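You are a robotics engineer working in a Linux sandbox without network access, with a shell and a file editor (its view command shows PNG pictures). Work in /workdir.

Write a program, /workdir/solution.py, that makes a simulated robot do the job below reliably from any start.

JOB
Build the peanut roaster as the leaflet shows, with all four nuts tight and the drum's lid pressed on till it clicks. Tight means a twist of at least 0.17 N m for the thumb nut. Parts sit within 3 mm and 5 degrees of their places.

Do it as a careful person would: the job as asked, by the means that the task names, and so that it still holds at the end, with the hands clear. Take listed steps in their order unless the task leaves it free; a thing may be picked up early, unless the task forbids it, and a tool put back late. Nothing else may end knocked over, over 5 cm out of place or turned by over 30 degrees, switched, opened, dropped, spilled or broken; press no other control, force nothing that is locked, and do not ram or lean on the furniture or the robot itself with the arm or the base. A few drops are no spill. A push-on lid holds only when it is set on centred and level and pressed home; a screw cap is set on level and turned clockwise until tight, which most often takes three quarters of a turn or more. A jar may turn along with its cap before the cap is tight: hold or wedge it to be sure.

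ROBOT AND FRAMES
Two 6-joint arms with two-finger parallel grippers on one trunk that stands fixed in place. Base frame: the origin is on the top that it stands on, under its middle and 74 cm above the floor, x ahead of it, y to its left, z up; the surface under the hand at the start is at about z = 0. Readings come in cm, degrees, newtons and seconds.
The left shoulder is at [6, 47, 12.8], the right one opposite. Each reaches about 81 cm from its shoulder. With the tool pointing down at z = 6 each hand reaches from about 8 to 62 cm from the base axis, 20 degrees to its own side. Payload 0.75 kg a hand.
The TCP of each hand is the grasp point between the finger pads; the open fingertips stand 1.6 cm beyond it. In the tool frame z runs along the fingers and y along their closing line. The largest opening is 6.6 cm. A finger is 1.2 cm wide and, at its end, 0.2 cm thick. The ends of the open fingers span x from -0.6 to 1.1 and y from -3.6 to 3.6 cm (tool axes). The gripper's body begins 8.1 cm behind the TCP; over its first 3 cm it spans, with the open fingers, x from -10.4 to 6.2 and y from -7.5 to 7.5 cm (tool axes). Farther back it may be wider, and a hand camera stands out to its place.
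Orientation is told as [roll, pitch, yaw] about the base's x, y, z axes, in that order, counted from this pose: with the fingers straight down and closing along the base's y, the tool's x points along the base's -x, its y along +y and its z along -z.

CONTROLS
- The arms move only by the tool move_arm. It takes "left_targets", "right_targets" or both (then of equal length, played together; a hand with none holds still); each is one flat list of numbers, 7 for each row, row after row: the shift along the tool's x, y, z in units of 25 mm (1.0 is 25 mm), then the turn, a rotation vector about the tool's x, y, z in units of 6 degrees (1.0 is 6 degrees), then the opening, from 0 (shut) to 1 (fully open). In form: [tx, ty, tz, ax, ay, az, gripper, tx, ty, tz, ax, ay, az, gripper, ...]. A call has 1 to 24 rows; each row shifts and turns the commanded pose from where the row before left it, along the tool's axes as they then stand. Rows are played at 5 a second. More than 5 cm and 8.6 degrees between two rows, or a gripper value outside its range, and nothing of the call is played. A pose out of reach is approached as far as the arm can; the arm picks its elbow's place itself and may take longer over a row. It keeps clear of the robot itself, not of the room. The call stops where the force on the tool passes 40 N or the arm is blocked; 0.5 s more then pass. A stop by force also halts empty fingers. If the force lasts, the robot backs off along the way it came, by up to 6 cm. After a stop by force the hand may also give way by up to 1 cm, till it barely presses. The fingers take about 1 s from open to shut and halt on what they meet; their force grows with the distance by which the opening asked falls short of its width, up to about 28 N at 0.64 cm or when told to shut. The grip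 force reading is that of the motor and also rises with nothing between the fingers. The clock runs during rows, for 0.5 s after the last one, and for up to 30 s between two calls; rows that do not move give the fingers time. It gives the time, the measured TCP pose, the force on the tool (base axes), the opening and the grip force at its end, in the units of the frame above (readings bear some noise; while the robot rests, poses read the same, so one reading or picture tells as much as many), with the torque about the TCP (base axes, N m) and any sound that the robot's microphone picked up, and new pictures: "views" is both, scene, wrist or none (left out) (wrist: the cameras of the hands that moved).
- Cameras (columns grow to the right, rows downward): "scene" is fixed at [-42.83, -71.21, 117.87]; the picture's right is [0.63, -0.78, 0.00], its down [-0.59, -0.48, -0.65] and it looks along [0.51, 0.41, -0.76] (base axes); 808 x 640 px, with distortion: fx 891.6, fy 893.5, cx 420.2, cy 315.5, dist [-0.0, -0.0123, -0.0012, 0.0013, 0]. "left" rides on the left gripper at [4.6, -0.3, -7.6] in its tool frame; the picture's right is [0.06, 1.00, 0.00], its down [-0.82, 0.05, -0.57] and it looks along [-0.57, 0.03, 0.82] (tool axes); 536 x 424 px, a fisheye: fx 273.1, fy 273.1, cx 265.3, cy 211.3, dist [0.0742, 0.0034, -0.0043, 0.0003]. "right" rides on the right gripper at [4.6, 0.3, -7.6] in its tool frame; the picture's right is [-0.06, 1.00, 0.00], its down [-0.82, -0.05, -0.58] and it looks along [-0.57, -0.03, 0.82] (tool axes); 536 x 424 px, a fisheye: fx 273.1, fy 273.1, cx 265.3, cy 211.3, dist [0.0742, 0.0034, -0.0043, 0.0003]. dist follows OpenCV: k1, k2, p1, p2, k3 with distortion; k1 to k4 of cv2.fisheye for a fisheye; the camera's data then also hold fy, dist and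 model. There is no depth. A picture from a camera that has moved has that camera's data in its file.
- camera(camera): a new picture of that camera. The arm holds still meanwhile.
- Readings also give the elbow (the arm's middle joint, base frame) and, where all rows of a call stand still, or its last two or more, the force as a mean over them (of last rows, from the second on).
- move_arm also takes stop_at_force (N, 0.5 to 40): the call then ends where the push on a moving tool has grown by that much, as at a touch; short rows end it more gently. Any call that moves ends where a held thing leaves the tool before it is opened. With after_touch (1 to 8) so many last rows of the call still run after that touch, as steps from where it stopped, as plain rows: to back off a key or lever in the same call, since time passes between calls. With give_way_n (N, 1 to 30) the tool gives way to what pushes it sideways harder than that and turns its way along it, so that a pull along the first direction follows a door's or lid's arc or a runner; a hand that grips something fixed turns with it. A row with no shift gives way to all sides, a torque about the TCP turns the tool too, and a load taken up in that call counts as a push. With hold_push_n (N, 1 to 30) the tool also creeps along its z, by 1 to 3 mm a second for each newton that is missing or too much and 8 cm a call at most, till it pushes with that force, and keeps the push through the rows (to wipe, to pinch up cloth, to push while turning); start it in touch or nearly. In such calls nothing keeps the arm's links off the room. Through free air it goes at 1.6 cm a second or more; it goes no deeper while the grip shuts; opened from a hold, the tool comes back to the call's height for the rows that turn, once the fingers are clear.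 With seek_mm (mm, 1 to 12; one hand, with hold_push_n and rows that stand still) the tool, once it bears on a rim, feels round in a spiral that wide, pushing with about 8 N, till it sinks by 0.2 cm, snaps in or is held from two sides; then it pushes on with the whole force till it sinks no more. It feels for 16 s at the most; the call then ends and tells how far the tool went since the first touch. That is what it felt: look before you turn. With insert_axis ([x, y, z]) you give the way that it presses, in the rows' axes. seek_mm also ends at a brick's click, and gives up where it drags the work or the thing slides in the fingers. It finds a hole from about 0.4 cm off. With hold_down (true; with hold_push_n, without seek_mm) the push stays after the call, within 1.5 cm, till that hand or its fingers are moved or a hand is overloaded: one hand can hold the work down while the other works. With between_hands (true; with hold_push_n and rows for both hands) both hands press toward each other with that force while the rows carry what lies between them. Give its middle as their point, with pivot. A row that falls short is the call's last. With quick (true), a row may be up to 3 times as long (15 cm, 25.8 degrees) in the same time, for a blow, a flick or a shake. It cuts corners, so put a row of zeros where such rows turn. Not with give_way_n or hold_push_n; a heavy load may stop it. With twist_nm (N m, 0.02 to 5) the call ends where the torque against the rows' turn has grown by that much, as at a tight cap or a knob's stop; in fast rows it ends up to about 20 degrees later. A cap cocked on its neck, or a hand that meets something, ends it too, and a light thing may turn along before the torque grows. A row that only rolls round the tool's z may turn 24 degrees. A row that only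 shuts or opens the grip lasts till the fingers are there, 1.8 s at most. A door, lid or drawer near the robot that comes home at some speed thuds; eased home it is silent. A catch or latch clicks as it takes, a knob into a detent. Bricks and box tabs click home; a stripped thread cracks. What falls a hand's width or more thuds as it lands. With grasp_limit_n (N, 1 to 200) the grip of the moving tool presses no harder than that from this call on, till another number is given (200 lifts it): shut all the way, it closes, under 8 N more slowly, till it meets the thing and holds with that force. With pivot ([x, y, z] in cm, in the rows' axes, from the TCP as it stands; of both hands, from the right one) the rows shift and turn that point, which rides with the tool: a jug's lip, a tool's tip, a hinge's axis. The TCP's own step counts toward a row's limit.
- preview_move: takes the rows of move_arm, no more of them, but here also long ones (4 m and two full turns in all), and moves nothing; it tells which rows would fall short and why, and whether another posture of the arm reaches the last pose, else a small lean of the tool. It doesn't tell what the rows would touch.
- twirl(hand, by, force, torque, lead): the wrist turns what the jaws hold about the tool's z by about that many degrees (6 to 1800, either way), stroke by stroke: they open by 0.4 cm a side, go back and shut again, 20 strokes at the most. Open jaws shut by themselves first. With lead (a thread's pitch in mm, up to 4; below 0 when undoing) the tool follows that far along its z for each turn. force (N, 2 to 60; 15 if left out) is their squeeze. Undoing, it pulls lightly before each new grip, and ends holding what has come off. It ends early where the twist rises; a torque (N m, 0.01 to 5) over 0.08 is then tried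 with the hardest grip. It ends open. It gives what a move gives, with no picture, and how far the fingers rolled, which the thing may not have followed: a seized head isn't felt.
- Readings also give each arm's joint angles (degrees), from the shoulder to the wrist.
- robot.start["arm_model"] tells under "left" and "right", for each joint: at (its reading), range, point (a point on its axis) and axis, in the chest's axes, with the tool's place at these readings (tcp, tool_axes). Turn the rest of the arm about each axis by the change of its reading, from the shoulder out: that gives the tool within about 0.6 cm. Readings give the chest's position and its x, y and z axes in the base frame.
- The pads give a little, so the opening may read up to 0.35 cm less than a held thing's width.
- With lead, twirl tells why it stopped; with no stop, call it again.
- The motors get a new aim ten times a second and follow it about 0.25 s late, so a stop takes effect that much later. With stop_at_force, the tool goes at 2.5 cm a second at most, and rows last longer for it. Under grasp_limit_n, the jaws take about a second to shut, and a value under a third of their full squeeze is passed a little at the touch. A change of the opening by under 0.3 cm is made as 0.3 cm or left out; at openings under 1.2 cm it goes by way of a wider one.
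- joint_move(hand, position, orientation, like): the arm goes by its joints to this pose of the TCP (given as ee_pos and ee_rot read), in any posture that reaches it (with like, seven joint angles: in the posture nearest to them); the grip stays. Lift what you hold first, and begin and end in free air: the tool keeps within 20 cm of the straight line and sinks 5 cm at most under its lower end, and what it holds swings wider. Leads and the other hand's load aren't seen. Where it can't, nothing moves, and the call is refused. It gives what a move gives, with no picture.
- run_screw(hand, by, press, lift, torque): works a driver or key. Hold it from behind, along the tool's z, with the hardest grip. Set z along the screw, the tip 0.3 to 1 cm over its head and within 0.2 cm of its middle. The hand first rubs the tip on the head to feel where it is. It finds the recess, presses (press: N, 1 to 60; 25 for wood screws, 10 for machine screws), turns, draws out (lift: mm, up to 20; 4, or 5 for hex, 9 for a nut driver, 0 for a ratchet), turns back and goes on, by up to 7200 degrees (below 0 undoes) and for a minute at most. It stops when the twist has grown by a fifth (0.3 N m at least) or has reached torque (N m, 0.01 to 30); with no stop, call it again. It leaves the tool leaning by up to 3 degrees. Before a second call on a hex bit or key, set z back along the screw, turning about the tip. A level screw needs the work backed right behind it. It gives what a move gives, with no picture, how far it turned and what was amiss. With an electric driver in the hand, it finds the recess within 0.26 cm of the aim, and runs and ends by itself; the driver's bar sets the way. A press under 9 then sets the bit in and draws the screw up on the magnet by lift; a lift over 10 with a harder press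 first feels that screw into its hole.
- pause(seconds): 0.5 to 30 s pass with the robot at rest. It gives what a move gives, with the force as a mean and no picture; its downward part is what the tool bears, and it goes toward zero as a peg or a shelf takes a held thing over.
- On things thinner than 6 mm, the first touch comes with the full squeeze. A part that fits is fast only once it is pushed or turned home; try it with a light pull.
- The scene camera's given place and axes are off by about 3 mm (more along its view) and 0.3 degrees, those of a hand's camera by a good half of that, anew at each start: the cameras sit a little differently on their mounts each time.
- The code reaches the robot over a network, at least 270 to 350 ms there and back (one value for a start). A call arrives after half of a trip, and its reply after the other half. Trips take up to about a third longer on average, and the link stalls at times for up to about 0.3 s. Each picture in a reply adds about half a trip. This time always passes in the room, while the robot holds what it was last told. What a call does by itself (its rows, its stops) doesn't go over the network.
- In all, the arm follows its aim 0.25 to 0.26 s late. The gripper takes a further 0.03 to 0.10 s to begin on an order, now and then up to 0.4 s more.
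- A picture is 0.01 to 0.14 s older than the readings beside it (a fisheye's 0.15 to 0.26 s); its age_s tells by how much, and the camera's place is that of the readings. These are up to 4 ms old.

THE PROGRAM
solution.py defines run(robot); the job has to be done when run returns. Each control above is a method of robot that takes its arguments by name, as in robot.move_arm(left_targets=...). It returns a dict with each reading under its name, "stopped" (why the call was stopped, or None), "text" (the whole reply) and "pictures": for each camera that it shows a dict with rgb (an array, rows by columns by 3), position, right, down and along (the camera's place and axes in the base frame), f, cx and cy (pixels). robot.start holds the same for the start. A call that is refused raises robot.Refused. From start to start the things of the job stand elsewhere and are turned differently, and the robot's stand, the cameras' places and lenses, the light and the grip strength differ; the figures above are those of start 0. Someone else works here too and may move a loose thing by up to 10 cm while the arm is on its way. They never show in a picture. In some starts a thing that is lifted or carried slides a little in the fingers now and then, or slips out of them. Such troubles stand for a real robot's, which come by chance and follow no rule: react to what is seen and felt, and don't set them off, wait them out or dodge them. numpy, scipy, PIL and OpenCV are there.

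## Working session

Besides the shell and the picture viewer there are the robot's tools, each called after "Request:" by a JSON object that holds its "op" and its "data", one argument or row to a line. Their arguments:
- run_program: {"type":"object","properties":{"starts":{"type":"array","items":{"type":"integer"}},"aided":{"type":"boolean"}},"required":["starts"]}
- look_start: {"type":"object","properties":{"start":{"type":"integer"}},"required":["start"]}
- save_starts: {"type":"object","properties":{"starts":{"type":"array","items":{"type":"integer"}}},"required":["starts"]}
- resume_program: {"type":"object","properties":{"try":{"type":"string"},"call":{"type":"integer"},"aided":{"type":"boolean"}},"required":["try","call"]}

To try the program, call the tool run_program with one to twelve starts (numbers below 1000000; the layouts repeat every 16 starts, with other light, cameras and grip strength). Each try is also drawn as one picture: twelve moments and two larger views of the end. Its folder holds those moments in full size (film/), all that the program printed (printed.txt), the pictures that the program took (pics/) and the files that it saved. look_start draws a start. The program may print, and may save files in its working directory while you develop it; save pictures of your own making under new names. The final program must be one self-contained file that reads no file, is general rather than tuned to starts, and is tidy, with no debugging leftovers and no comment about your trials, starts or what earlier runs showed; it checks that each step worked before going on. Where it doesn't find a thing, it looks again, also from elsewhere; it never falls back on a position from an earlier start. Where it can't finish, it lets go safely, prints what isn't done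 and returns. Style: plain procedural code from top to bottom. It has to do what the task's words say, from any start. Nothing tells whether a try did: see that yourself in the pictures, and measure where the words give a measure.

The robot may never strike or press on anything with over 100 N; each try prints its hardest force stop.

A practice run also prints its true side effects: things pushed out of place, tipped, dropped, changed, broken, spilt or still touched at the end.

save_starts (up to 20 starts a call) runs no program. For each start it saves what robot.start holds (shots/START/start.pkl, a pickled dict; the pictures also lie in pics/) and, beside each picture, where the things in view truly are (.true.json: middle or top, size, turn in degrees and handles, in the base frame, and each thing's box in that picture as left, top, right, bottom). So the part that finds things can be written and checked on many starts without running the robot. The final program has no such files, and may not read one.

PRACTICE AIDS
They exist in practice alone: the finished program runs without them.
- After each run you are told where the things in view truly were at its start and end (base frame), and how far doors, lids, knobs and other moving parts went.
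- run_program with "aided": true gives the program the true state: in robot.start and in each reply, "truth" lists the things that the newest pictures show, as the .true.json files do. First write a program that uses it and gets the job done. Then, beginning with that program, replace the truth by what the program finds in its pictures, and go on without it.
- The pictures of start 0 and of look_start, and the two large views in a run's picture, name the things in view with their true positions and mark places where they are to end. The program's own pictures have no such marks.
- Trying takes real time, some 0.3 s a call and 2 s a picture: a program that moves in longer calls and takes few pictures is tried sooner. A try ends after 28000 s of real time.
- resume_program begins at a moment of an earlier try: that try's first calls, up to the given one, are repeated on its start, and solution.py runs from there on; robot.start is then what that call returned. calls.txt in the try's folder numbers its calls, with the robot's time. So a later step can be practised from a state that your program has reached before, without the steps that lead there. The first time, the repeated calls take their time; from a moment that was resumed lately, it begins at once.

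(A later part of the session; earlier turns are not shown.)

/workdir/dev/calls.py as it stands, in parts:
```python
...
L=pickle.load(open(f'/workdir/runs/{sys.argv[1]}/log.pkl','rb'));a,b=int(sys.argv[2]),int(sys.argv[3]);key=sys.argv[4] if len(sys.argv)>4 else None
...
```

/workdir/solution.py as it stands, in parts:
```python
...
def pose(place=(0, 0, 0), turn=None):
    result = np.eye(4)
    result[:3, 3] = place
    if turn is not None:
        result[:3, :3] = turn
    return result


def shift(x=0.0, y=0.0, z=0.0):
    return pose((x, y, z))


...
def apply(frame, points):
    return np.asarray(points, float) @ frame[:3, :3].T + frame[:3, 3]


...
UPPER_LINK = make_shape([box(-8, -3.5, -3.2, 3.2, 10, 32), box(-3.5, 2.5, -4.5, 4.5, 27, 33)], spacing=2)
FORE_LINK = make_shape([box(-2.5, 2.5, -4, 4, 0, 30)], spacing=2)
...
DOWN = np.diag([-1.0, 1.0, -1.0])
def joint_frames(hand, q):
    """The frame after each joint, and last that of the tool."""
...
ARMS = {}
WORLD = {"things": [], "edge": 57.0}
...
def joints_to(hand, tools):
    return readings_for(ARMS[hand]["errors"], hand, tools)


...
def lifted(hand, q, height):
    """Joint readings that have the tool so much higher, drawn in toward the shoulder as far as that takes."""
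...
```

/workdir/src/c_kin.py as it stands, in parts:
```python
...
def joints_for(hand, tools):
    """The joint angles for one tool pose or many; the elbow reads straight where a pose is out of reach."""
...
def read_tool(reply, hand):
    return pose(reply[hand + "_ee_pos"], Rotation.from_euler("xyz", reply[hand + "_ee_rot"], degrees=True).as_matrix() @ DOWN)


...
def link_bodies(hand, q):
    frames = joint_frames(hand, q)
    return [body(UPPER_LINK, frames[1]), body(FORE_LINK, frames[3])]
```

```bash
cd /workdir; cat dev/state.py dev/cache.py dev/logwrap.py dev/mock.py dev/t.sh dev/n.sh dev/calls.py dev/plan.py; ls runs
```

```text
def tru(hand, p=None):
    p = p or ARMS[hand]["held"]["part"]
    ts = [t for t in ROBOT["reply"].get("truth") or [] if norm(np.array(t["centre"]) - apply(p["pose"], SHAPES[p["kind"]]["middle"])) < 1.2 and "base" not in t["name"]]
    return (ts[0]["foot_top_z"], ts[0]["tilt"], ts[0]["yaw"]) if ts else ""


def state_key():
    import hashlib
    r = ROBOT["reply"]
    return "/workdir/cache/st_%s.pkl" % hashlib.md5(repr([r["time"], r["left_ee_pos"], r["right_ee_pos"]]).encode()).hexdigest()[:12]


def checkpoint(tag):
    import pickle
    call("pause", seconds=0.5)
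    arms = {h: {k: v for k, v in ARMS[h].items() if k != "optics"} for h in HANDS}
    lens = {h: {k: v for k, v in ARMS[h]["optics"]["lens"].items() if k != "rgb"} for h in HANDS}
    WORLD["time"] = ROBOT["reply"]["time"]
    pickle.dump((WORLD, arms, TABLE_HUES, lens, tag), open(state_key(), "wb"))
    note("CHECKPOINT", tag)


def begin(robot):
    """-> tag of the checkpoint resumed from, or None"""
    import pickle
    if robot.start["time"] > 0.2:
        ROBOT.update(link=robot, reply=robot.start)
        import glob
        states = [pickle.load(open(f, "rb")) for f in glob.glob("/workdir/cache/st_*.pkl")]
        w, arms, hues, lens, tag = min(states, key=lambda s: sum(np.abs(s[1][h]["aim"] - read_joints(h)).sum() for h in HANDS) + abs(s[0].get("time", robot.start["time"] + 2) - robot.start["time"]))
        WORLD.update(w); TABLE_HUES.update(hues); ARMS.update(arms)
        for h in HANDS: ARMS[h]["optics"] = make_view(dict(lens[h], rgb=np.zeros((424, 536, 3), np.uint8)))
        return tag
    connect(robot)
    cached_survey()


def cached_survey():
    import pickle, os, hashlib
    s = ROBOT["reply"]
    key = hashlib.md5(repr([list(s["pictures"][c]["position"]) for c in ("scene", "left", "right")] + [s["pictures"]["scene"]["f"]]).encode()).hexdigest()[:10]
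    f = "/workdir/cache/%s.pkl" % key
    if os.path.exists(f):
        w, arms, hues = pickle.load(open(f, "rb"))
        WORLD.update(w); TABLE_HUES.update(hues)
        for h in HANDS: ARMS[h].update(arms[h])
        drive({hand: [PARK * SIGNS[hand]] for hand in HANDS})
    else:
        survey()
        data = (WORLD, {h: {k: ARMS[h][k] for k in ("mount", "errors")} for h in HANDS}, TABLE_HUES)
        pickle.dump(data, open("survey.pkl", "wb"))
        try: pickle.dump(data, open(f, "wb"))
        except Exception as e: print("no cache", e)
    WORLD["key"] = key
    print(key, " ".join("%s%.2f" % (t["kind"][:3], t.get("merit", 0)) for t in WORLD["things"]))


# ---- development log
import pickle, time, traceback
DEVLOG = {"calls": [], "notes": []}
class Logged:
    def __init__(self, robot):
        self.robot, self.start, self.Refused = robot, robot.start, robot.Refused
        DEVLOG["start"] = self.strip(robot.start)
    def strip(self, r):
        return dict(r, pictures={c: {k: v for k, v in p.items() if k != "rgb"} for c, p in (r.get("pictures") or {}).items()})
    def __getattr__(self, name):
        def f(**kw):
            try:
                r = getattr(self.robot, name)(**kw)
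            except self.Refused as e:
                DEVLOG["calls"].append((name, kw, {"refused": str(e)})); note("REFUSED", name, str(e)[:300]); raise
            DEVLOG["calls"].append((name, kw, self.strip(r)))
            if r.get("stopped"): note("STOPPED", name, r["stopped"])
            return r
        return f
def note(*words):
    np.set_printoptions(suppress=True, linewidth=250, precision=2)
    line = "[%d %.0fs] " % (len(DEVLOG["calls"]), ROBOT["reply"]["time"]) + " ".join(("%.2f" % w) if isinstance(w, float) else str(w) for w in words)
    DEVLOG["notes"].append(line)
    with open("notes.txt", "a") as f: f.write(line + "\n")
real_run = run
def run(robot):
    t0 = time.time()
    try:
        real_run(Logged(robot))
    except Exception:
        print(traceback.format_exc()[-1500:])
    finally:
        pickle.dump(DEVLOG, open("log.pkl", "wb")); print("real %.0f cpu %.0f" % (time.time() - t0, time.process_time()))
"""Runs solution.py on an ideal robot with stubbed vision, to catch slips in the code: mock.py <start with cached survey>"""
import sys,pickle,os,time,traceback,numpy as np
st=int(sys.argv[1]);os.makedirs('/tmp/mock',exist_ok=True);os.chdir('/tmp/mock')
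if os.path.exists('notes.txt'): os.remove('notes.txt')
G={};exec(compile(open('/workdir/solution.py').read(),'solution.py','exec'),G);globals().update({k:v for k,v in G.items() if k[:2]!='__'})
start=pickle.load(open(f'/workdir/shots/{st}/start.pkl','rb'))
class Mock:
    class Refused(Exception): pass
    def __init__(s):
        s.start=start;s.T={h:read_tool(start,h) for h in HANDS};s.w={h:6.6 for h in HANDS};s.t=0
    def reply(s,dt):
        s.t+=dt;r=dict(start,time=s.t,stopped=None,text='chest axes',pictures={},truth=[])
        for h in HANDS:
            q=joints_for(h,s.T[h]);q=q+droop(h,q,ARMS[h]['way']);T=tool_at(h,q)
            r[h+'_ee_pos']=T[:3,3].tolist();r[h+'_ee_rot']=Rotation.from_matrix(T[:3,:3]@DOWN).as_euler('xyz',degrees=True).tolist();r[h+'_grip_width']=s.w[h]
        f=sys._getframe()
        while f:
            if f.f_code.co_name=='press_lid' and f.f_locals.get('depth',0)>1: r['text']+='\nheard: snap'
            if f.f_code.co_name=='screw_down' and f.f_locals.get('turned',0)>0 and 'twist' in f.f_locals:
                for h in HANDS: r[h+'_ft_torque']=[0,0,.4]
                f.f_locals['nut']['pose']=base()['pose']@shift(*f.f_locals['nut']['seat'][:2,3],7)
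            f=f.f_back
        s.last=r;return r
    def move_arm(s,**k):
        for h in HANDS:
            if h+'_targets' in k:
                rows=np.array(k[h+'_targets']).reshape(-1,7);assert 1<=len(rows)<=24
                for row in rows:
                    d=row[:6]*ROW_UNITS
                    assert norm(d[:3])<=5 and (norm(d[3:])<=8.6 or (norm(d[:5])<1e-6 and abs(d[5])<=24)) and 0<=row[6]<=1,row
                    s.T[h]=s.T[h]@step_pose(d);w=row[6]*6.6
                    if w<0.1:
                        f=sys._getframe()
                        while f and 'grasp' not in f.f_locals: f=f.f_back
                        w=(ARMS[h]['held']['width'] if ARMS[h]['held'] else f.f_locals['grasp'].get('width',2.4) if f else 2.4)-0.05
                    s.w[h]=w
        return s.reply(len(rows)/5+.8)
    def joint_move(s,hand,position,orientation,like=None):
        s.T[hand]=pose(position,Rotation.from_euler('xyz',orientation,degrees=True).as_matrix()@DOWN);return s.reply(1)
    def pause(s,seconds): return s.reply(seconds)
    def twirl(s,**k): return s.reply(10)
    def camera(s,camera):
        p=dict(start['pictures'][camera])
        if camera!='scene':
            C=read_tool(s.last,camera)@ARMS[camera]['told mount'];p.update(position=C[:3,3],right=C[:3,0],down=C[:3,1],along=C[:3,2])
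        return {'pictures':{camera:p}}
real_fit=G['fit_shape']
def fake_fit(views,shape,frame,doubt,blockers=(),spreads=(1,),prior=None,axes=np.eye(3)):
    r=real_fit(views,shape,frame,doubt,blockers,(1,),prior,axes);return dict(r,pose=frame if prior is None else prior,score=0.75)
G['fit_shape']=fake_fit;G['slide_jointly']=lambda views,maps,shape,frame,*a,**k:(0.5,frame);G['colour_fit']=lambda *a:0.8
G['checkpoint']=lambda tag:None
if len(sys.argv)>2: exec(open(sys.argv[2]).read())
G['run'](Mock())
#!/bin/sh
# one line per event
for r in "$@"; do echo "== $r"; grep -E "PICK|TROUBLE|RESULT|STOPPED|REFUSED|FOUND|NUT H|LID|\] t[0-9]" /workdir/runs/$r/notes.txt | sed -E 's/ +/ /g; s/\[ /[/g; s/ \]/]/g' | awk '{k=$0; sub(/^\[[0-9]+ [0-9]+s\]/,"",k); if(!(k in seen)) print; seen[k]=1}' | cut -c1-${W:-110}; done
#!/bin/sh
# compact notes
grep -v -E '  cam | base |  off' /workdir/runs/$1/notes.txt | sed -E 's/ +/ /g; s/\[ /[/g; s/ \]/]/g; s/ aim-q.* dq/ dq/' | cut -c1-${2:-200}
import pickle,sys,numpy as np,re
np.set_printoptions(suppress=True,linewidth=220,precision=2)
L=pickle.load(open(f'/workdir/runs/{sys.argv[1]}/log.pkl','rb'));a,b=int(sys.argv[2]),int(sys.argv[3]);key=sys.argv[4] if len(sys.argv)>4 else None
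for i,(n,kw,r) in enumerate(L['calls']):
    if a<=i+1<=b:
        hs=[h for h in('left','right') if h+'_targets' in kw or kw.get('hand')==h]
        extra=[l for l in r.get('text','').split('\n') if not re.match(r'(left|right)_|time|chest|(left|right) joints allow',l)]
        print(i+1,n,r.get('time'),{k:(v if 'targets' not in k else len(v)//7) for k,v in kw.items() if k!='views'},extra if n!='camera' else '',r.get('refused',''))
        for h in hs:
            if h+'_ee_pos' in r: print('    ',h,r[h+'_ee_pos'],r[h+'_ee_rot'],'F',r[h+'_ft_force'],'T',r[h+'_ft_torque'],'w',r[h+'_grip_width'],r[h+'_finger_force'],r[h+'_joint angles'])
        if key and n!='camera':
            for t in r.get('truth') or []:
                if key in t['name']: print('      ',{k:v for k,v in t.items() if k not in('size','box')})
exec(open('/workdir/dev/load.py').read())
for f in('f_survey','g_find','h_plan'): exec(open(f'/workdir/src/{f}.py').read())
def desc(p,frame):
    if p['cost']==np.inf: return 'NONE'
    h=p['hand'];t=frame@p['grasp']['frame'];s='%s c%.1f w%.1f o%.1f lean%.0f'%(h[0],p['cost'],p['grasp']['width'],p['opening'] or 0,angle_between(t[:3,2],-UP))
    if 'meeting' in p: return s+' HANDOVER'
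    t=p['target']@p['grasp']['frame'];return s+'>%.0f'%angle_between(t[:3,2],-UP)+('' if p['final'] else ' STOP%s'%p['target'][:2,3])
for st in map(int,sys.argv[1:]):
    B,V=calibrated(st);W=world(st);WORLD['things']=W;WORLD['edge']=57.5 if st in(0,3,11) else 62.5;out=[]
    for kind,seat in seats_in_order():
        T=targets_for(kind,B@seat);t0=time.time()
        part,p=easiest(kind,T);s=kind+': ';part=part or loose_parts(kind)[0]
        for leg in range(4):
            p=plan_for(part,T) if leg else p;s+=desc(p,part['pose'])+'; '
            for h in HANDS: ARMS[h]['held']=None
            if p['cost']==np.inf or p.get('final'): break
            if 'meeting' in p: part['pose']=p['meeting'];ARMS[other_hand(p['hand'])]['held']=dict(p['taken'],part=part,grip=inv(p['taken']['frame']))
            else: part['pose']=p['target']
        part['pose']=T[0];part['seat']=seat
        if time.time()-t0>6: s+='%.0fs'%(time.time()-t0)
        out.append(s)
    print(st,'\n  '.join(out) if os.environ.get('V') else ' | '.join(o for o in out if 'NONE' in o or o[-1]=='s' or o.count(';')>2 or 'HAND' in o or 'drum' in o),flush=True)
002_start1
003_start0
004_start0
005_start0
005_start2
005_start4
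005_start5
006_start0
006_start13
006_start3
006_start6
006_start7
006_start9
007_start0
007_start1
007_start10
007_start11
007_start2
007_start3
007_start4
007_start5
007_start6
007_start7
007_start8
007_start9
008_start0
008_start4
009_start0
009_start4
010_start0
010_start1
010_start2
010_start4
011_start0
011_start1
011_start4
012_start0
012_start1
012_start4
013_start4
014_start0
015_start0
016_start0
016_start1
016_start2
016_start4
017_start0
018_start2
019_start0
019_start1
019_start2
019_start4
```

```bash
cd /workdir && cat dev/load.py; cat /tmp/r4.py; ls cache | head -50; ls /tmp/cal; nproc; free -g
```

```text
exec(open('/workdir/dev/off.py').read())
exec(open('/workdir/src/e_move.py').read());exec(open('/workdir/src/g_find.py').read())
def load_run(name):
    """-> log, list of (call number, camera, picture, reply before)"""
    d=f'/workdir/runs/{name}'
    L=pickle.load(open(d+'/log.pkl','rb'))
    files={c:sorted(glob.glob(f'{d}/pics/*_{c}.png'),key=lambda f:int(os.path.basename(f).split('_')[0])) for c in ('left','right','scene')}
    def rgb(n,c):
        f=files[c].pop(0)
        return cv2.imread(f)[:,:,::-1].copy()
    for c,p in L['start']['pictures'].items(): p['rgb']=rgb(0,c)
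    out=[];last=L['start']
    for i,(nm,kw,r) in enumerate(L['calls']):
        if 'time' in r: last=r
        for c,p in (r.get('pictures') or {}).items():
            p['rgb']=rgb(i+1,c);out.append((i+1,c,p,last,r))
    return L,out
class Fake:
    def __init__(s,start): s.start=start
def survey_views(name):
    L,P=load_run(name);connect(Fake(L['start']));V=[]
    for n,c,p,last,r in P:
        ROBOT['reply']=last;V.append(dict(view_from(None if c=='scene' else c,p),n=n,truth=r.get('truth')))
    return L,V
DEBUG=True
def truth_pose(t):
    return t
KINDS={'roaster base':'base','ash pan':'pan','grate bar':'bar','long side panel':'long','short end panel':'short','red bridge':'bridge','brass bearing':'bearing','roasting drum':'drum','thumb nut':'nut'}
def truth_pose(t):
    k=KINDS[t['name']];yaw=t['yaw']+(90 if k in('bridge','bearing') else 0)
    return k,pose(t['centre'])@spin(z=yaw)@shift(*-SHAPES[k]['middle'])
def calibrated(st):
    L,V=survey_views(f'007_start{st}');B,A,C=pickle.load(open(f'/tmp/cal/{st}.pkl','rb'))
    for h in HANDS: ARMS[h]['mount'],ARMS[h]['errors']=A[h]
    V[-1]['camera']=C
    for v in V: aim_view(v)
    return B,V
def ortho(V,z,x,y,k=8,frame=np.eye(4),best=None):
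    Y,X=np.meshgrid(np.arange(y[1],y[0],-1/k),np.arange(x[1],x[0],-1/k));P=apply(frame,np.stack([X,Y,0*Y+z],-1));ims=[];ws=[]
    for v in V:
        if not v['hand']: continue
        px=pixels_of(v,P).astype(np.float32);m=np.zeros((424,536),np.uint8)
        for s,f in v['robot']: m|=silhouette(v,s,f)
        m=cv2.dilate(m,np.ones((9,9),np.uint8))
        ok=in_picture(v,px,8)&(cv2.remap(m,px,None,cv2.INTER_NEAREST)==0)
        im=cv2.remap(v['lens']['rgb'],px,None,cv2.INTER_CUBIC).astype(np.float32)
        d=v['camera'][:3,3]-P;w=(d[...,2]/norm(d,axis=-1)**2)**6*ok
        ims.append(im);ws.append(w)
    ims=np.array(ims);ws=np.array(ws)
    return ((ims*ws[...,None]).sum(0)/(ws.sum(0)[...,None]+1e-30)).astype(np.uint8)
def grid(im,x,y,k,step=5):
    im=np.ascontiguousarray(im)
    for a in range(int(np.ceil(x[0]/step))*step,int(x[1]),step):
        r=int((x[1]-a)*k);cv2.line(im,(0,r),(8,r),(255,255,0));cv2.putText(im,str(a),(10,r+4),0,0.35,(255,255,0))
    for a in range(int(np.ceil(y[0]/step))*step,int(y[1]),step):
        c=int((y[1]-a)*k);cv2.line(im,(c,0),(c,8),(255,255,0));cv2.putText(im,str(a),(c-8,20),0,0.35,(255,255,0))
    return im
def crop_at(v,P,size,out=360,items=(),gamma=0.8):
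    """virtual pinhole view centred on P, world up is up"""
    eye=v['camera'][:3,3];f=unit(P-eye);r=unit(np.cross(f,UP));d=np.cross(f,r);dist=norm(P-eye)
    a=(np.arange(out)-out/2+.5)*size/out;U,W=np.meshgrid(a,a)
    px=pixels_of(v,P+U[...,None]*r+W[...,None]*d).astype(np.float32)
    im=cv2.remap((255*(v['lens']['rgb']/255.)**gamma).astype(np.uint8),px,None,cv2.INTER_CUBIC)
    for s,T,col in items:
        X=apply(T,s['points'][visible_edges(v,s,T)])-eye
        for p in np.c_[X@r,X@d]/(X@f)[:,None]*dist*out/size+out/2-.5: cv2.circle(im,(int(p[0]*16),int(p[1]*16)),12,col,-1,cv2.LINE_AA,4)
    return im
def seeing(V,P,n=4):
    c=[v for v in V if v['hand'] and in_picture(v,pixels_of(v,P[None]),30)[0] and unhidden(v,P[None],[])[0]]
    return sorted(c,key=lambda v:norm(v['camera'][:3,3]-P))[:n]
COL={'rack':(0,255,0),'cradle':(0,255,0),'leaflet':(0,255,0),'base':(0,255,0),'long':(255,255,0),'short':(0,255,255),'bar':(255,0,255),'drum':(255,0,0)}
def show(V,W,P,size,n=3,out=360):
    P=np.array(P,float);it=[(SHAPES[t['kind']],t['pose'],COL.get(t['kind'],(255,255,255))) for t in W if norm(t['pose'][:3,3]-P)<size]
    return [crop_at(v,P,size,out,it) for v in seeing(V,P,n)]
def world(st): return pickle.load(open(f'/tmp/cal/w{st}.pkl','rb'))
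def live(name):
    """views of a live run, with the calibration from its cache"""
    import hashlib
    L,P=load_run(name);connect(Fake(L['start']));s=L['start']
    key=hashlib.md5(repr([list(s["pictures"][c]["position"]) for c in ("scene","left","right")]+[s["pictures"]["scene"]["f"]]).encode()).hexdigest()[:10]
    w,arms,hues=pickle.load(open('/workdir/cache/%s.pkl'%key,'rb'));WORLD.update(w);TABLE_HUES.update(hues)
    for h in HANDS: ARMS[h].update(arms[h])
    V={}
    for n,c,p,last,r in P:
        ROBOT['reply']=last;V[n]=dict(view_from(None if c=='scene' else c,p),n=n,truth=r.get('truth'))
    return L,V
def tipcrop(V,n,hand,size=7,out=420,items=()):
    v=V[n];T=true_tool(ARMS[hand]['errors'],hand,v['postures'][hand][0]);im=crop_at(v,apply(T,[0.2,0,1]),size,out,items)
    cv2.putText(im,str(n),(5,20),0,0.6,(255,255,0),2);return im
import sys,pickle,glob,numpy as np
G={};exec(compile(open('/workdir/runs/016_start4/solution.py').read(),'solution.py','exec'),G);globals().update({k:v for k,v in G.items() if k[:2]!='__'})
np.set_printoptions(suppress=True,linewidth=220,precision=2)
L=pickle.load(open('/workdir/runs/016_start4/log.pkl','rb'))
S=[pickle.load(open(f,'rb')) for f in glob.glob('/workdir/cache/st_*.pkl')]
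w,arms,hues,lens,tag=max([s for s in S if s[0].get('key','')[:3]=='939'],key=lambda s:s[0].get('time',0))
WORLD.update(w);ARMS.update(arms)
last=[r for n,k,r in L['calls'] if 'time' in r][-1];ROBOT['reply']=last
p=min(loose_parts('bearing'),key=lambda t:norm(t['pose'][:3,3]-[35,22,1]))
t=[t for t in L['calls'][-1][2]['truth'] if 'bearing' in t['name']];print(t)
p['pose']=shift(11.79,-5.86,0)@spin(z=t[0]['yaw']+90)
print(read_joints('right'),read_joints('left'))
kind,seat=seats_in_order()[15]
pl=plan_for(p,targets_for(kind,base()['pose']@seat));tool=p['pose']@pl['grasp']['frame'];h=pl['hand']
low=joints_to(h,tool);print(h,low,tool)
ARMS[h]['opening']=6.6
for hh in(0,6.5,9,12,15):
    q=lifted(h,low,hh) if hh else low
    print(hh,q,clearance(arm_bodies(h,q),surroundings(),3),[round(clearance([b],surroundings(),3),1) for b in arm_bodies(h,q)])
print('start',clearance(arm_bodies(h,read_joints(h)),obstacles_for(h),3))
93927d0bf3.pkl
a92f91ab59.pkl
de8c1e3441.pkl
e8d63d6c41.pkl
st_00a5f8abadec.pkl
st_03023eb37961.pkl
st_06d80d19fcdb.pkl
st_087c459e014e.pkl
st_1cc9fa9f99cf.pkl
st_35ed88a333df.pkl
st_36adbef03326.pkl
st_3d64dc28fcae.pkl
st_3ed36868e97e.pkl
st_4c7b06cd2226.pkl
st_50df2543b628.pkl
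st_58528edbd35f.pkl
st_59acddcc9389.pkl
st_6046a909d24e.pkl
st_6096e912dd95.pkl
st_6764ee2ff9eb.pkl
st_7ab85f105cd3.pkl
st_871ceccb70d6.pkl
st_9184c03ce461.pkl
st_944aae8bd04f.pkl
st_a0d73bbc069c.pkl
st_a20fec0e6968.pkl
st_ae3ca086f93d.pkl
st_b34b66ceb469.pkl
st_b40012c7da3b.pkl
st_d41556c67aff.pkl
st_d7cb1b1ba253.pkl
st_e237e8cca367.pkl
st_e9d2b931918f.pkl
st_ecc8c5dd47e0.pkl
st_ef54e0874aa9.pkl
st_f4370cf7711b.pkl
st_fcc52bd3c0c1.pkl
0.pkl
1.pkl
10.pkl
11.pkl
2.pkl
3.pkl
4.pkl
5.pkl
6.pkl
7.pkl
8.pkl
9.pkl
w0.pkl
w1.pkl
w10.pkl
w11.pkl
w2.pkl
w3.pkl
w4.pkl
w5.pkl
w6.pkl
w7.pkl
w8.pkl
w9.pkl
2
               total        used        free      shared  buff/cache   available
Mem:               3           0           3           0           0           3
Swap:              0           0           0
```

View /workdir/runs/019_start0/film.png

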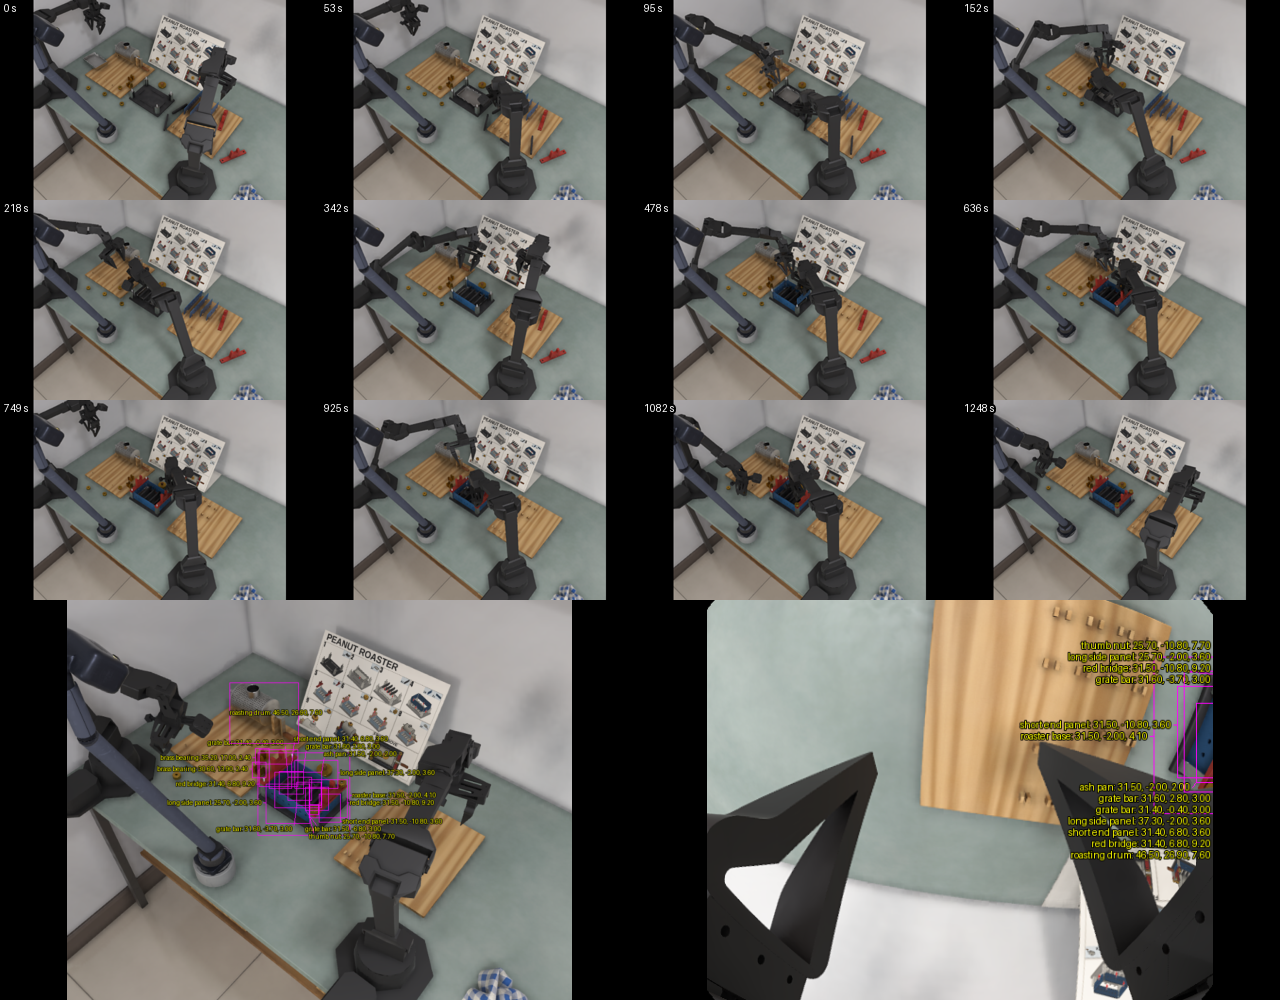

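```bash
cd /workdir && W=170 dev/t.sh 019_start0 | tail -40; cat runs/019_start0/printed.txt | tail -5; ls runs/019_start0 runs/019_start0/film
```

```text
[309 560s] TROUBLE the bridge slipped out
[317 569s] FOUND bridge 0.92 [37.81 -41.95 1.14] tilt 0.21
[317 569s] PICK bridge right [37.81 -41.95 1.14] 0.31 final
[327 591s] STOPPED move_arm stopped in row 7 (right hand): the held thing left the tool; the commanded pose is now the measured one
[335 602s] FOUND bridge 0.68 [41.08 -26.71 2.18] tilt 1.04
[335 602s] PICK bridge right [41.08 -26.71 2.18] 0.31 final
[357 645s] RESULT bridge 0.60 1.08 1709 [-0.06 -0.09 0.08 0.74 0.14 -0.05]
[358 649s] PICK nut right [17.78 8.17 -0.06] 0.50 final
[378 686s] RESULT nut 0.62 0.94 397 [-0.08 0.02 -0.03 -0.41 -1. 0.06]
[423 808s] t2,12 [0.19 -0.03] 7.52 lead 1.14 Tz 0.14 w 2.13 27.90 [] [([31.5, -2.0], -90.0)] []
[424 809s] t2,19 [0.19 -0.04] 7.53 lead 1.75 Tz 0.23 w 2.13 28.10 [] [([31.5, -2.0], -90.0)] []
[425 810s] t2,23 [0.2 -0.04] 7.54 lead 2.08 Tz 0.27 w 2.13 27.90 [] [([31.5, -2.0], -90.0)] []
[426 811s] t2,27 [0.21 -0.05] 7.53 lead 2.40 Tz 0.31 w 2.13 28.60 [] [([31.5, -2.0], -90.0)] []
[430 814s] NUT HEIGHT 6.78 0.55
[431 817s] PICK nut left [25.28 16.72 0.95] 6.40 stopover
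[442 839s] PICK nut right [16. -0.5 0.] 0.21 final
[466 886s] RESULT nut 0.42 0.63 357 [-0.07 -0.05 0.04 0.21 -1.03 0.02]
[562 1056s] t12,5 [-0.27 0.04] 7.40 lead 1.08 Tz 0.13 w 2.16 27.80 [(7.0, -76.0)] [([31.5, -2.0], -90.0)] []
[563 1057s] t12,12 [-0.3 0.06] 7.40 lead 1.35 Tz 0.13 w 2.13 29.10 [(7.0, -80.0)] [([31.5, -2.0], -90.0)] []
[564 1058s] t12,19 [-0.33 0.06] 7.40 lead 1.93 Tz 0.25 w 2.13 27.80 [(7.0, -83.0)] [([31.5, -2.0], -90.0)] []
[565 1060s] t12,23 [-0.34 0.08] 7.40 lead 1.77 Tz 0.22 w 2.13 28.20 [(7.0, -85.0)] [([31.5, -2.0], -90.0)] []
[566 1060s] t12,27 [-0.37 0.09] 7.40 lead 2.23 Tz 0.30 w 2.13 27.90 [(7.0, -86.0)] [([31.5, -2.0], -90.0)] []
[567 1062s] t12,31 [-0.41 0.11] 7.39 lead 2.37 Tz 0.33 w 2.16 28.30 [(7.0, -87.0)] [([31.5, -2.0], -90.0)] []
[571 1065s] NUT HEIGHT 6.86 0.58
[572 1068s] PICK nut left [16.92 20.8 -0.09] 0.64 final
[614 1141s] TROUBLE the nut did not go in
[632 1167s] RESULT nut 0.22 -0.38 375 [-0.02 -0.03 0.11 -1.23 -0.01 -0.04]
[632 1167s] TROUBLE the nut does not sit right
[640 1180s] FOUND nut 0.92 [37.86 9.75 -0.04] tilt 0.82
[640 1180s] PICK nut left [37.86 9.75 -0.04] 0.85 final
[650 1196s] STOPPED move_arm stopped in row 6 (left hand): the held thing left the tool; the commanded pose is now the measured one
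[650 1199s] TROUBLE the nut slipped out
[658 1210s] FOUND nut 0.79 [37.31 9.72 0.97] tilt 89.66
[658 1210s] PICK nut left [14.34 31.62 -0.1] 1.54 final
[659 1210s] STOPPED move_arm stopped in row 17 (left hand): the arm was blocked (upper arm on something outside); the commanded pose is now the measured one
[659 1217s] TROUBLE the left arm was stopped: stopped in row 17 (left hand): the arm was blocked (upper arm on something outside); the commanded pose is now the measured 
[661 1219s] STOPPED move_arm stopped in row 3 (left hand): the arm was blocked (upper arm on something outside); the commanded pose is now the measured one
[661 1220s] TROUBLE the left arm was stopped: stopped in row 3 (left hand): the arm was blocked (upper arm on something outside); the commanded pose is now the measured o
[669 1232s] STOPPED move_arm stopped in row 2 (left hand): the arm was blocked (upper arm on something outside); the commanded pose is now the measured one
[669 1233s] TROUBLE the left arm was stopped: stopped in row 2 (left hand): the arm was blocked (upper arm on something outside); the commanded pose is now the measured o
  File "solution.py", line 2296, in mount
    raise Trouble("no %s could be fitted" % kind)
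<run_path>.Trouble: no nut could be fitted

real 2238 cpu 93
runs/019_start0:
calls.txt
film
film.png
log.pkl
notes.txt
pics
printed.txt
solution.py

runs/019_start0/film:
00_0s.png
01_53s.png
02_95s.png
03_152s.png
04_218s.png
05_342s.png
06_478s.png
07_636s.png
08_749s.png
09_925s.png
10_1082s.png
11_1248s.png
```

```bash
cd /workdir && python dev/calls.py 019_start0 658 661 | cut -c1-330; grep -n "blocked" runs/00[2-7]*/calls.txt runs/00[2-7]*/printed.txt 2>/dev/null | cut -c1-250 | head; cat > /tmp/w1.py <<'E'
exec(open('/workdir/dev/load.py').read())
import glob,pickle
for d in sorted(glob.glob('/workdir/runs/*')):
    try: L=pickle.load(open(d+'/log.pkl','rb'))
    except Exception as e: continue
    calls=L['calls'] if isinstance(L,dict) and 'calls' in L else None
    if not calls: continue
    mx=(-1,None)
    for c in calls:
        r=c[2]
        if 'left_ee_pos' not in r: continue
        q=joints_for('left',read_tool(r,'left'))
        b=link_bodies('left',q)[0]
        y=b[3][1]
        if y>mx[0]: mx=(y,q.round(0))
        if r.get('stopped') and 'upper arm' in r['stopped']: print(d[-12:],'BLOCK',q.round(1),'ymax',round(y,2),r['left_elbow'])
    print(d[-12:],round(mx[0],1),mx[1])
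E
python /tmp/w1.py | awk '$2>57 || /BLOCK/'
```

```text
658 camera None {'camera': 'scene'}  
659 move_arm 1217.0 {'left_targets': 18} ['the left upper arm leant on something, up to 40 N', 'hardest press of base, trunk or arm so far: 38 N', 'stops so far: 1', 'stopped in row 17 (left hand): the arm was blocked (upper arm on something outside); the commanded pose is now the measured one'] 
     left [17.61, 25.41, 19.4] [-0.1, -1.8, -39.2] F [-1.5, 0.7, -1.3] T [0.12, 0.02, 0.02] w 6.54 0.0 [62.3, -22.3, 0.0, 118.9, -0.7, 81.7, 23.1]
660 joint_move 1218.8 {'hand': 'left', 'position': [17.675706715135757, 25.28965372852325, 19.79517948213784], 'like': [62.3, -22.3, 0.0, 118.9, -0.7, 81.7, 23.1], 'orientation': [-0.4200831465495306, -2.567479364575545, -39.18863433096897]} ['the left upper arm leant on something, up to 11 N', 'hardest press of base, trunk or a
     left [17.62, 25.4, 19.41] [0.0, -1.9, -39.2] F [0.7, -0.4, 0.2] T [0.03, 0.05, -0.02] w 6.54 0.2 [62.3, -22.3, 0.0, 118.9, -0.7, 81.7, 23.1]
661 move_arm 1220.1 {'left_targets': 4} ['the left upper arm leant on something, up to 45 N', 'hardest press of base, trunk or arm so far: 44 N', 'stops so far: 2', 'stopped in row 3 (left hand): the arm was blocked (upper arm on something outside); the commanded pose is now the measured one'] 
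     left [17.23, 26.43, 17.94] [1.3, 0.3, -43.7] F [0.5, 1.1, -2.3] T [0.07, -0.02, -0.01] w 6.54 0.0 [62.3, -22.3, 0.0, 121.7, -1.1, 81.3, 18.7]
runs/005_start0/printed.txt:3:STOP stopped in row 7 (left hand): the arm was blocked (upper arm on something outside); the commanded pose is now the measured one
s/012_start4 62.0 [-55. -24. 125. -10.  42. -43.]
s/016_start1 59.3 [-76. -17. 121.   3.  73. -57.]
s/016_start4 62.0 [-55. -24. 125. -10.  42. -43.]
s/019_start0 BLOCK [-62.2 -22.3 118.9   0.6  81.7 -23.1] ymax 61.66 [3.31, 52.21, 42.79]
s/019_start0 BLOCK [-62.3 -22.4 121.8   1.1  81.3 -18.8] ymax 61.7 [3.31, 52.21, 42.79]
s/019_start0 BLOCK [-62.4 -22.4 124.1   1.8  81.1 -15.2] ymax 61.68 [3.31, 52.21, 42.79]
s/019_start0 BLOCK [-63.6 -20.4 124.5   2.3  81.1 -13.5] ymax 60.8 [3.81, 51.41, 42.99]
s/019_start0 BLOCK [-64.  -22.3 129.    3.5  81.2  -7.1] ymax 61.71 [3.41, 52.22, 42.82]
s/019_start0 BLOCK [-64.  -22.3 129.7   3.6  81.7  -5.2] ymax 61.71 [3.4, 52.2, 42.8]
s/019_start0 BLOCK [-64.1 -22.1 130.2   3.9  81.9  -4.4] ymax 61.66 [3.5, 52.19, 42.79]
s/019_start0 BLOCK [-64.2 -22.1 130.7   4.   81.9  -3.7] ymax 61.66 [3.5, 52.19, 42.79]
s/019_start0 BLOCK [-64.4 -22.2 132.1   4.   81.4  -2.4] ymax 61.68 [3.5, 52.19, 42.79]
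s/019_start0 BLOCK [-64.4 -22.2 132.2   4.1  81.6  -1.5] ymax 61.69 [3.5, 52.19, 42.79]
s/019_start0 BLOCK [-64.4 -22.2 132.2   4.1  81.9  -0.8] ymax 61.68 [3.5, 52.19, 42.79]
s/019_start0 61.7 [-64. -22. 129.   3.  81.  -7.]
```

View /workdir/runs/019_start0/film/11_1248s.png

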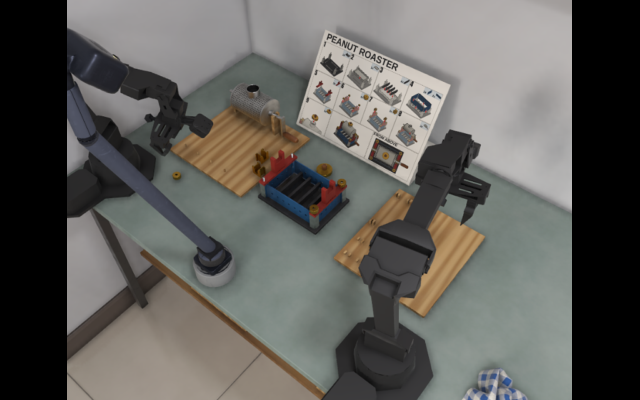

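```bash
cd /workdir && cat > /tmp/w2.py <<'E'
import sys,pickle,glob,numpy as np
G={};exec(compile(open('/workdir/runs/019_start0/solution.py').read(),'solution.py','exec'),G);globals().update({k:v for k,v in G.items() if k[:2]!='__'})
np.set_printoptions(suppress=True,linewidth=220,precision=2)
L=pickle.load(open('/workdir/runs/019_start0/log.pkl','rb'))
S=[pickle.load(open(f,'rb')) for f in glob.glob('/workdir/cache/st_*.pkl')]
w,arms,hues,lens,tag=max([s for s in S if s[0].get('key','')[:3]=='a92' and s[0].get('time',0)<1100],key=lambda s:s[0].get('time',0))
WORLD.update(w);ARMS.update(arms);print(w['edge'],w['time'])
for q in ([-62.2,-22.3,118.9,0.6,81.7,-23.1],[-63.6,-20.4,124.5,2.3,81.1,-13.5]):
    q=np.array(q);f=joint_frames('left',q)
    print(apply(f[1],UPPER_LINK['corners'])[:,1].max(), apply(f[3],FORE_LINK['corners'])[:,1].max(), f[2][:3,3])
tool=shift(14.34,31.62,1.9)@pose(turn=DOWN)
low=joints_to('left',tool)
for h in (0,6.5,9,12,15):
    q=lifted('left',low,h) if h else low
    f=joint_frames('left',q);print(h,q,apply(f[1],UPPER_LINK['corners'])[:,1].max())
E
python /tmp/w2.py; python dev/calls.py 019_start0 661 690 | grep -A1 "move_arm" | cut -c1-260 | head -40; grep -n -i "wall\|edge" shots/0/pics/*scene.true.json | head -3; python -c "
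import json;d=json.load(open('/workdir/shots/0/pics/000_scene.true.json'));print(type(d));print([t['name'] for t in (d if isinstance(d,list) else d['things'])])"
```

```text
57.5 1067.7
60.87250805583294 54.32232209682215 [ 3.26 52.19 42.82]
60.064771318437096 53.69761200572233 [ 3.83 51.37 42.99]
0 [-61.37 -18.05 153.46  -0.03  42.84 -61.37] 58.84312119661803
6.5 [-61.44 -28.91 145.93  -0.05  61.23 -61.41] 63.76219636815997
9 [-61.46 -31.5  142.35  -0.05  67.39 -61.43] 64.86265984944663
12 [-61.49 -33.66 137.66  -0.05  74.24 -61.46] 65.7532806945799
15 [-61.52 -34.92 132.57  -0.05  80.59 -61.48] 66.26677844706694
661 move_arm 1220.1 {'left_targets': 4} ['the left upper arm leant on something, up to 45 N', 'hardest press of base, trunk or arm so far: 44 N', 'stops so far: 2', 'stopped in row 3 (left hand): the arm was blocked (upper arm on something outside); the comman
     left [17.23, 26.43, 17.94] [1.3, 0.3, -43.7] F [0.5, 1.1, -2.3] T [0.07, -0.02, -0.01] w 6.54 0.0 [62.3, -22.3, 0.0, 121.7, -1.1, 81.3, 18.7]
--
663 move_arm 1223.2 {'left_targets': 3} ['the left upper arm leant on something, up to 46 N', 'hardest press of base, trunk or arm so far: 45 N', 'stops so far: 3', 'stopped in row 3 (left hand): the arm was blocked (upper arm on something outside); the comman
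     left [16.99, 27.39, 16.76] [2.5, 2.3, -47.4] F [1.6, -2.5, -2.6] T [-0.14, -0.02, -0.01] w 6.54 0.0 [62.4, -22.3, 0.0, 124.1, -1.9, 81.1, 15.2]
--
665 move_arm 1227.0 {'left_targets': 3} ['the left upper arm leant on something, up to 48 N', 'hardest press of base, trunk or arm so far: 47 N', 'stops so far: 4', 'stopped in row 3 (left hand): the arm was blocked (upper arm on something outside); the comman
     left [16.65, 27.3, 15.8] [3.4, 4.6, -50.4] F [-1.4, 2.4, -1.1] T [0.04, 0.05, 0.03] w 6.54 0.0 [63.6, -20.4, 0.0, 124.5, -2.2, 81.2, 13.4]
--
667 move_arm 1230.0 {'left_targets': 3} ['the left upper arm leant on something, up to 93 N', 'hardest press of base, trunk or arm so far: 91 N', 'stops so far: 5', 'stopped in row 3 (left hand): the arm was blocked (upper arm on something outside); the comman
     left [15.92, 29.41, 14.46] [4.3, 7.4, -57.4] F [-0.1, -3.2, -3.4] T [-0.13, -0.03, 0.04] w 6.54 0.0 [64.0, -22.2, 0.0, 128.9, -3.5, 81.2, 7.0]
--
669 move_arm 1233.0 {'left_targets': 2} ['the left upper arm leant on something, up to 48 N', 'hardest press of base, trunk or arm so far: 91 N', 'stops so far: 6', 'stopped in row 2 (left hand): the arm was blocked (upper arm on something outside); the comman
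     left [15.72, 29.92, 14.16] [4.3, 8.8, -59.3] F [0.3, -1.8, -0.8] T [-0.01, 0.05, 0.01] w 6.54 0.1 [64.0, -22.2, 0.0, 129.6, -3.6, 81.7, 5.1]
--
671 move_arm 1236.0 {'left_targets': 2} ['the left upper arm leant on something, up to 48 N', 'hardest press of base, trunk or arm so far: 91 N', 'stops so far: 7', 'stopped in row 2 (left hand): the arm was blocked (upper arm on something outside); the comman
     left [15.63, 30.2, 13.93] [4.5, 9.6, -60.2] F [0.0, -1.0, -0.8] T [0.11, 0.08, 0.05] w 6.54 0.1 [64.2, -22.2, 0.0, 130.2, -3.8, 81.9, 4.4]
--
673 move_arm 1238.9 {'left_targets': 2} ['the left upper arm leant on something, up to 47 N', 'hardest press of base, trunk or arm so far: 91 N', 'stops so far: 8', 'stopped in row 2 (left hand): the arm was blocked (upper arm on something outside); the comman
     left [15.51, 30.45, 13.68] [4.5, 10.2, -61.1] F [-0.4, -0.8, -0.7] T [0.1, 0.05, 0.0] w 6.54 0.0 [64.2, -22.2, 0.0, 130.7, -3.9, 81.9, 3.6]
--
675 move_arm 1241.9 {'left_targets': 2} ['the left upper arm leant on something, up to 54 N', 'hardest press of base, trunk or arm so far: 91 N', 'stops so far: 9', 'stopped in row 2 (left hand): the arm was blocked (upper arm on something outside); the comman
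     left [15.23, 30.93, 13.08] [4.3, 11.2, -62.5] F [1.4, -2.8, -3.3] T [-0.13, 0.02, 0.04] w 6.54 0.2 [64.4, -22.2, 0.0, 132.1, -4.0, 81.5, 2.4]
--
677 move_arm 1244.9 {'left_targets': 2} ['the left upper arm leant on something, up to 48 N', 'hardest press of base, trunk or arm so far: 91 N', 'stops so far: 10', 'stopped in row 2 (left hand): the arm was blocked (upper arm on something outside); the comma
     left [15.2, 31.03, 13.06] [4.2, 11.5, -63.5] F [0.6, -3.0, 0.1] T [0.09, 0.07, -0.02] w 6.54 0.0 [64.4, -22.2, 0.0, 132.2, -4.1, 81.6, 1.5]
--
679 move_arm 1248.0 {'left_targets': 2} ['the left upper arm leant on something, up to 47 N', 'hardest press of base, trunk or arm so far: 91 N', 'stops so far: 11', 'stopped in row 2 (left hand): the arm was blocked (upper arm on something outside); the comma
     left [15.16, 31.13, 13.07] [4.1, 11.9, -64.2] F [1.0, -0.8, -0.1] T [0.1, 0.06, 0.01] w 6.54 0.0 [64.4, -22.2, 0.0, 132.2, -4.1, 81.9, 0.7]
<class 'dict'>
['roaster base', 'ash pan', 'grate bar', 'grate bar', 'grate bar', 'grate bar', 'long side panel', 'short end panel', 'red bridge', 'brass bearing', 'long side panel', 'short end panel', 'red bridge', 'brass bearing', 'roasting drum', 'thumb nut']
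```

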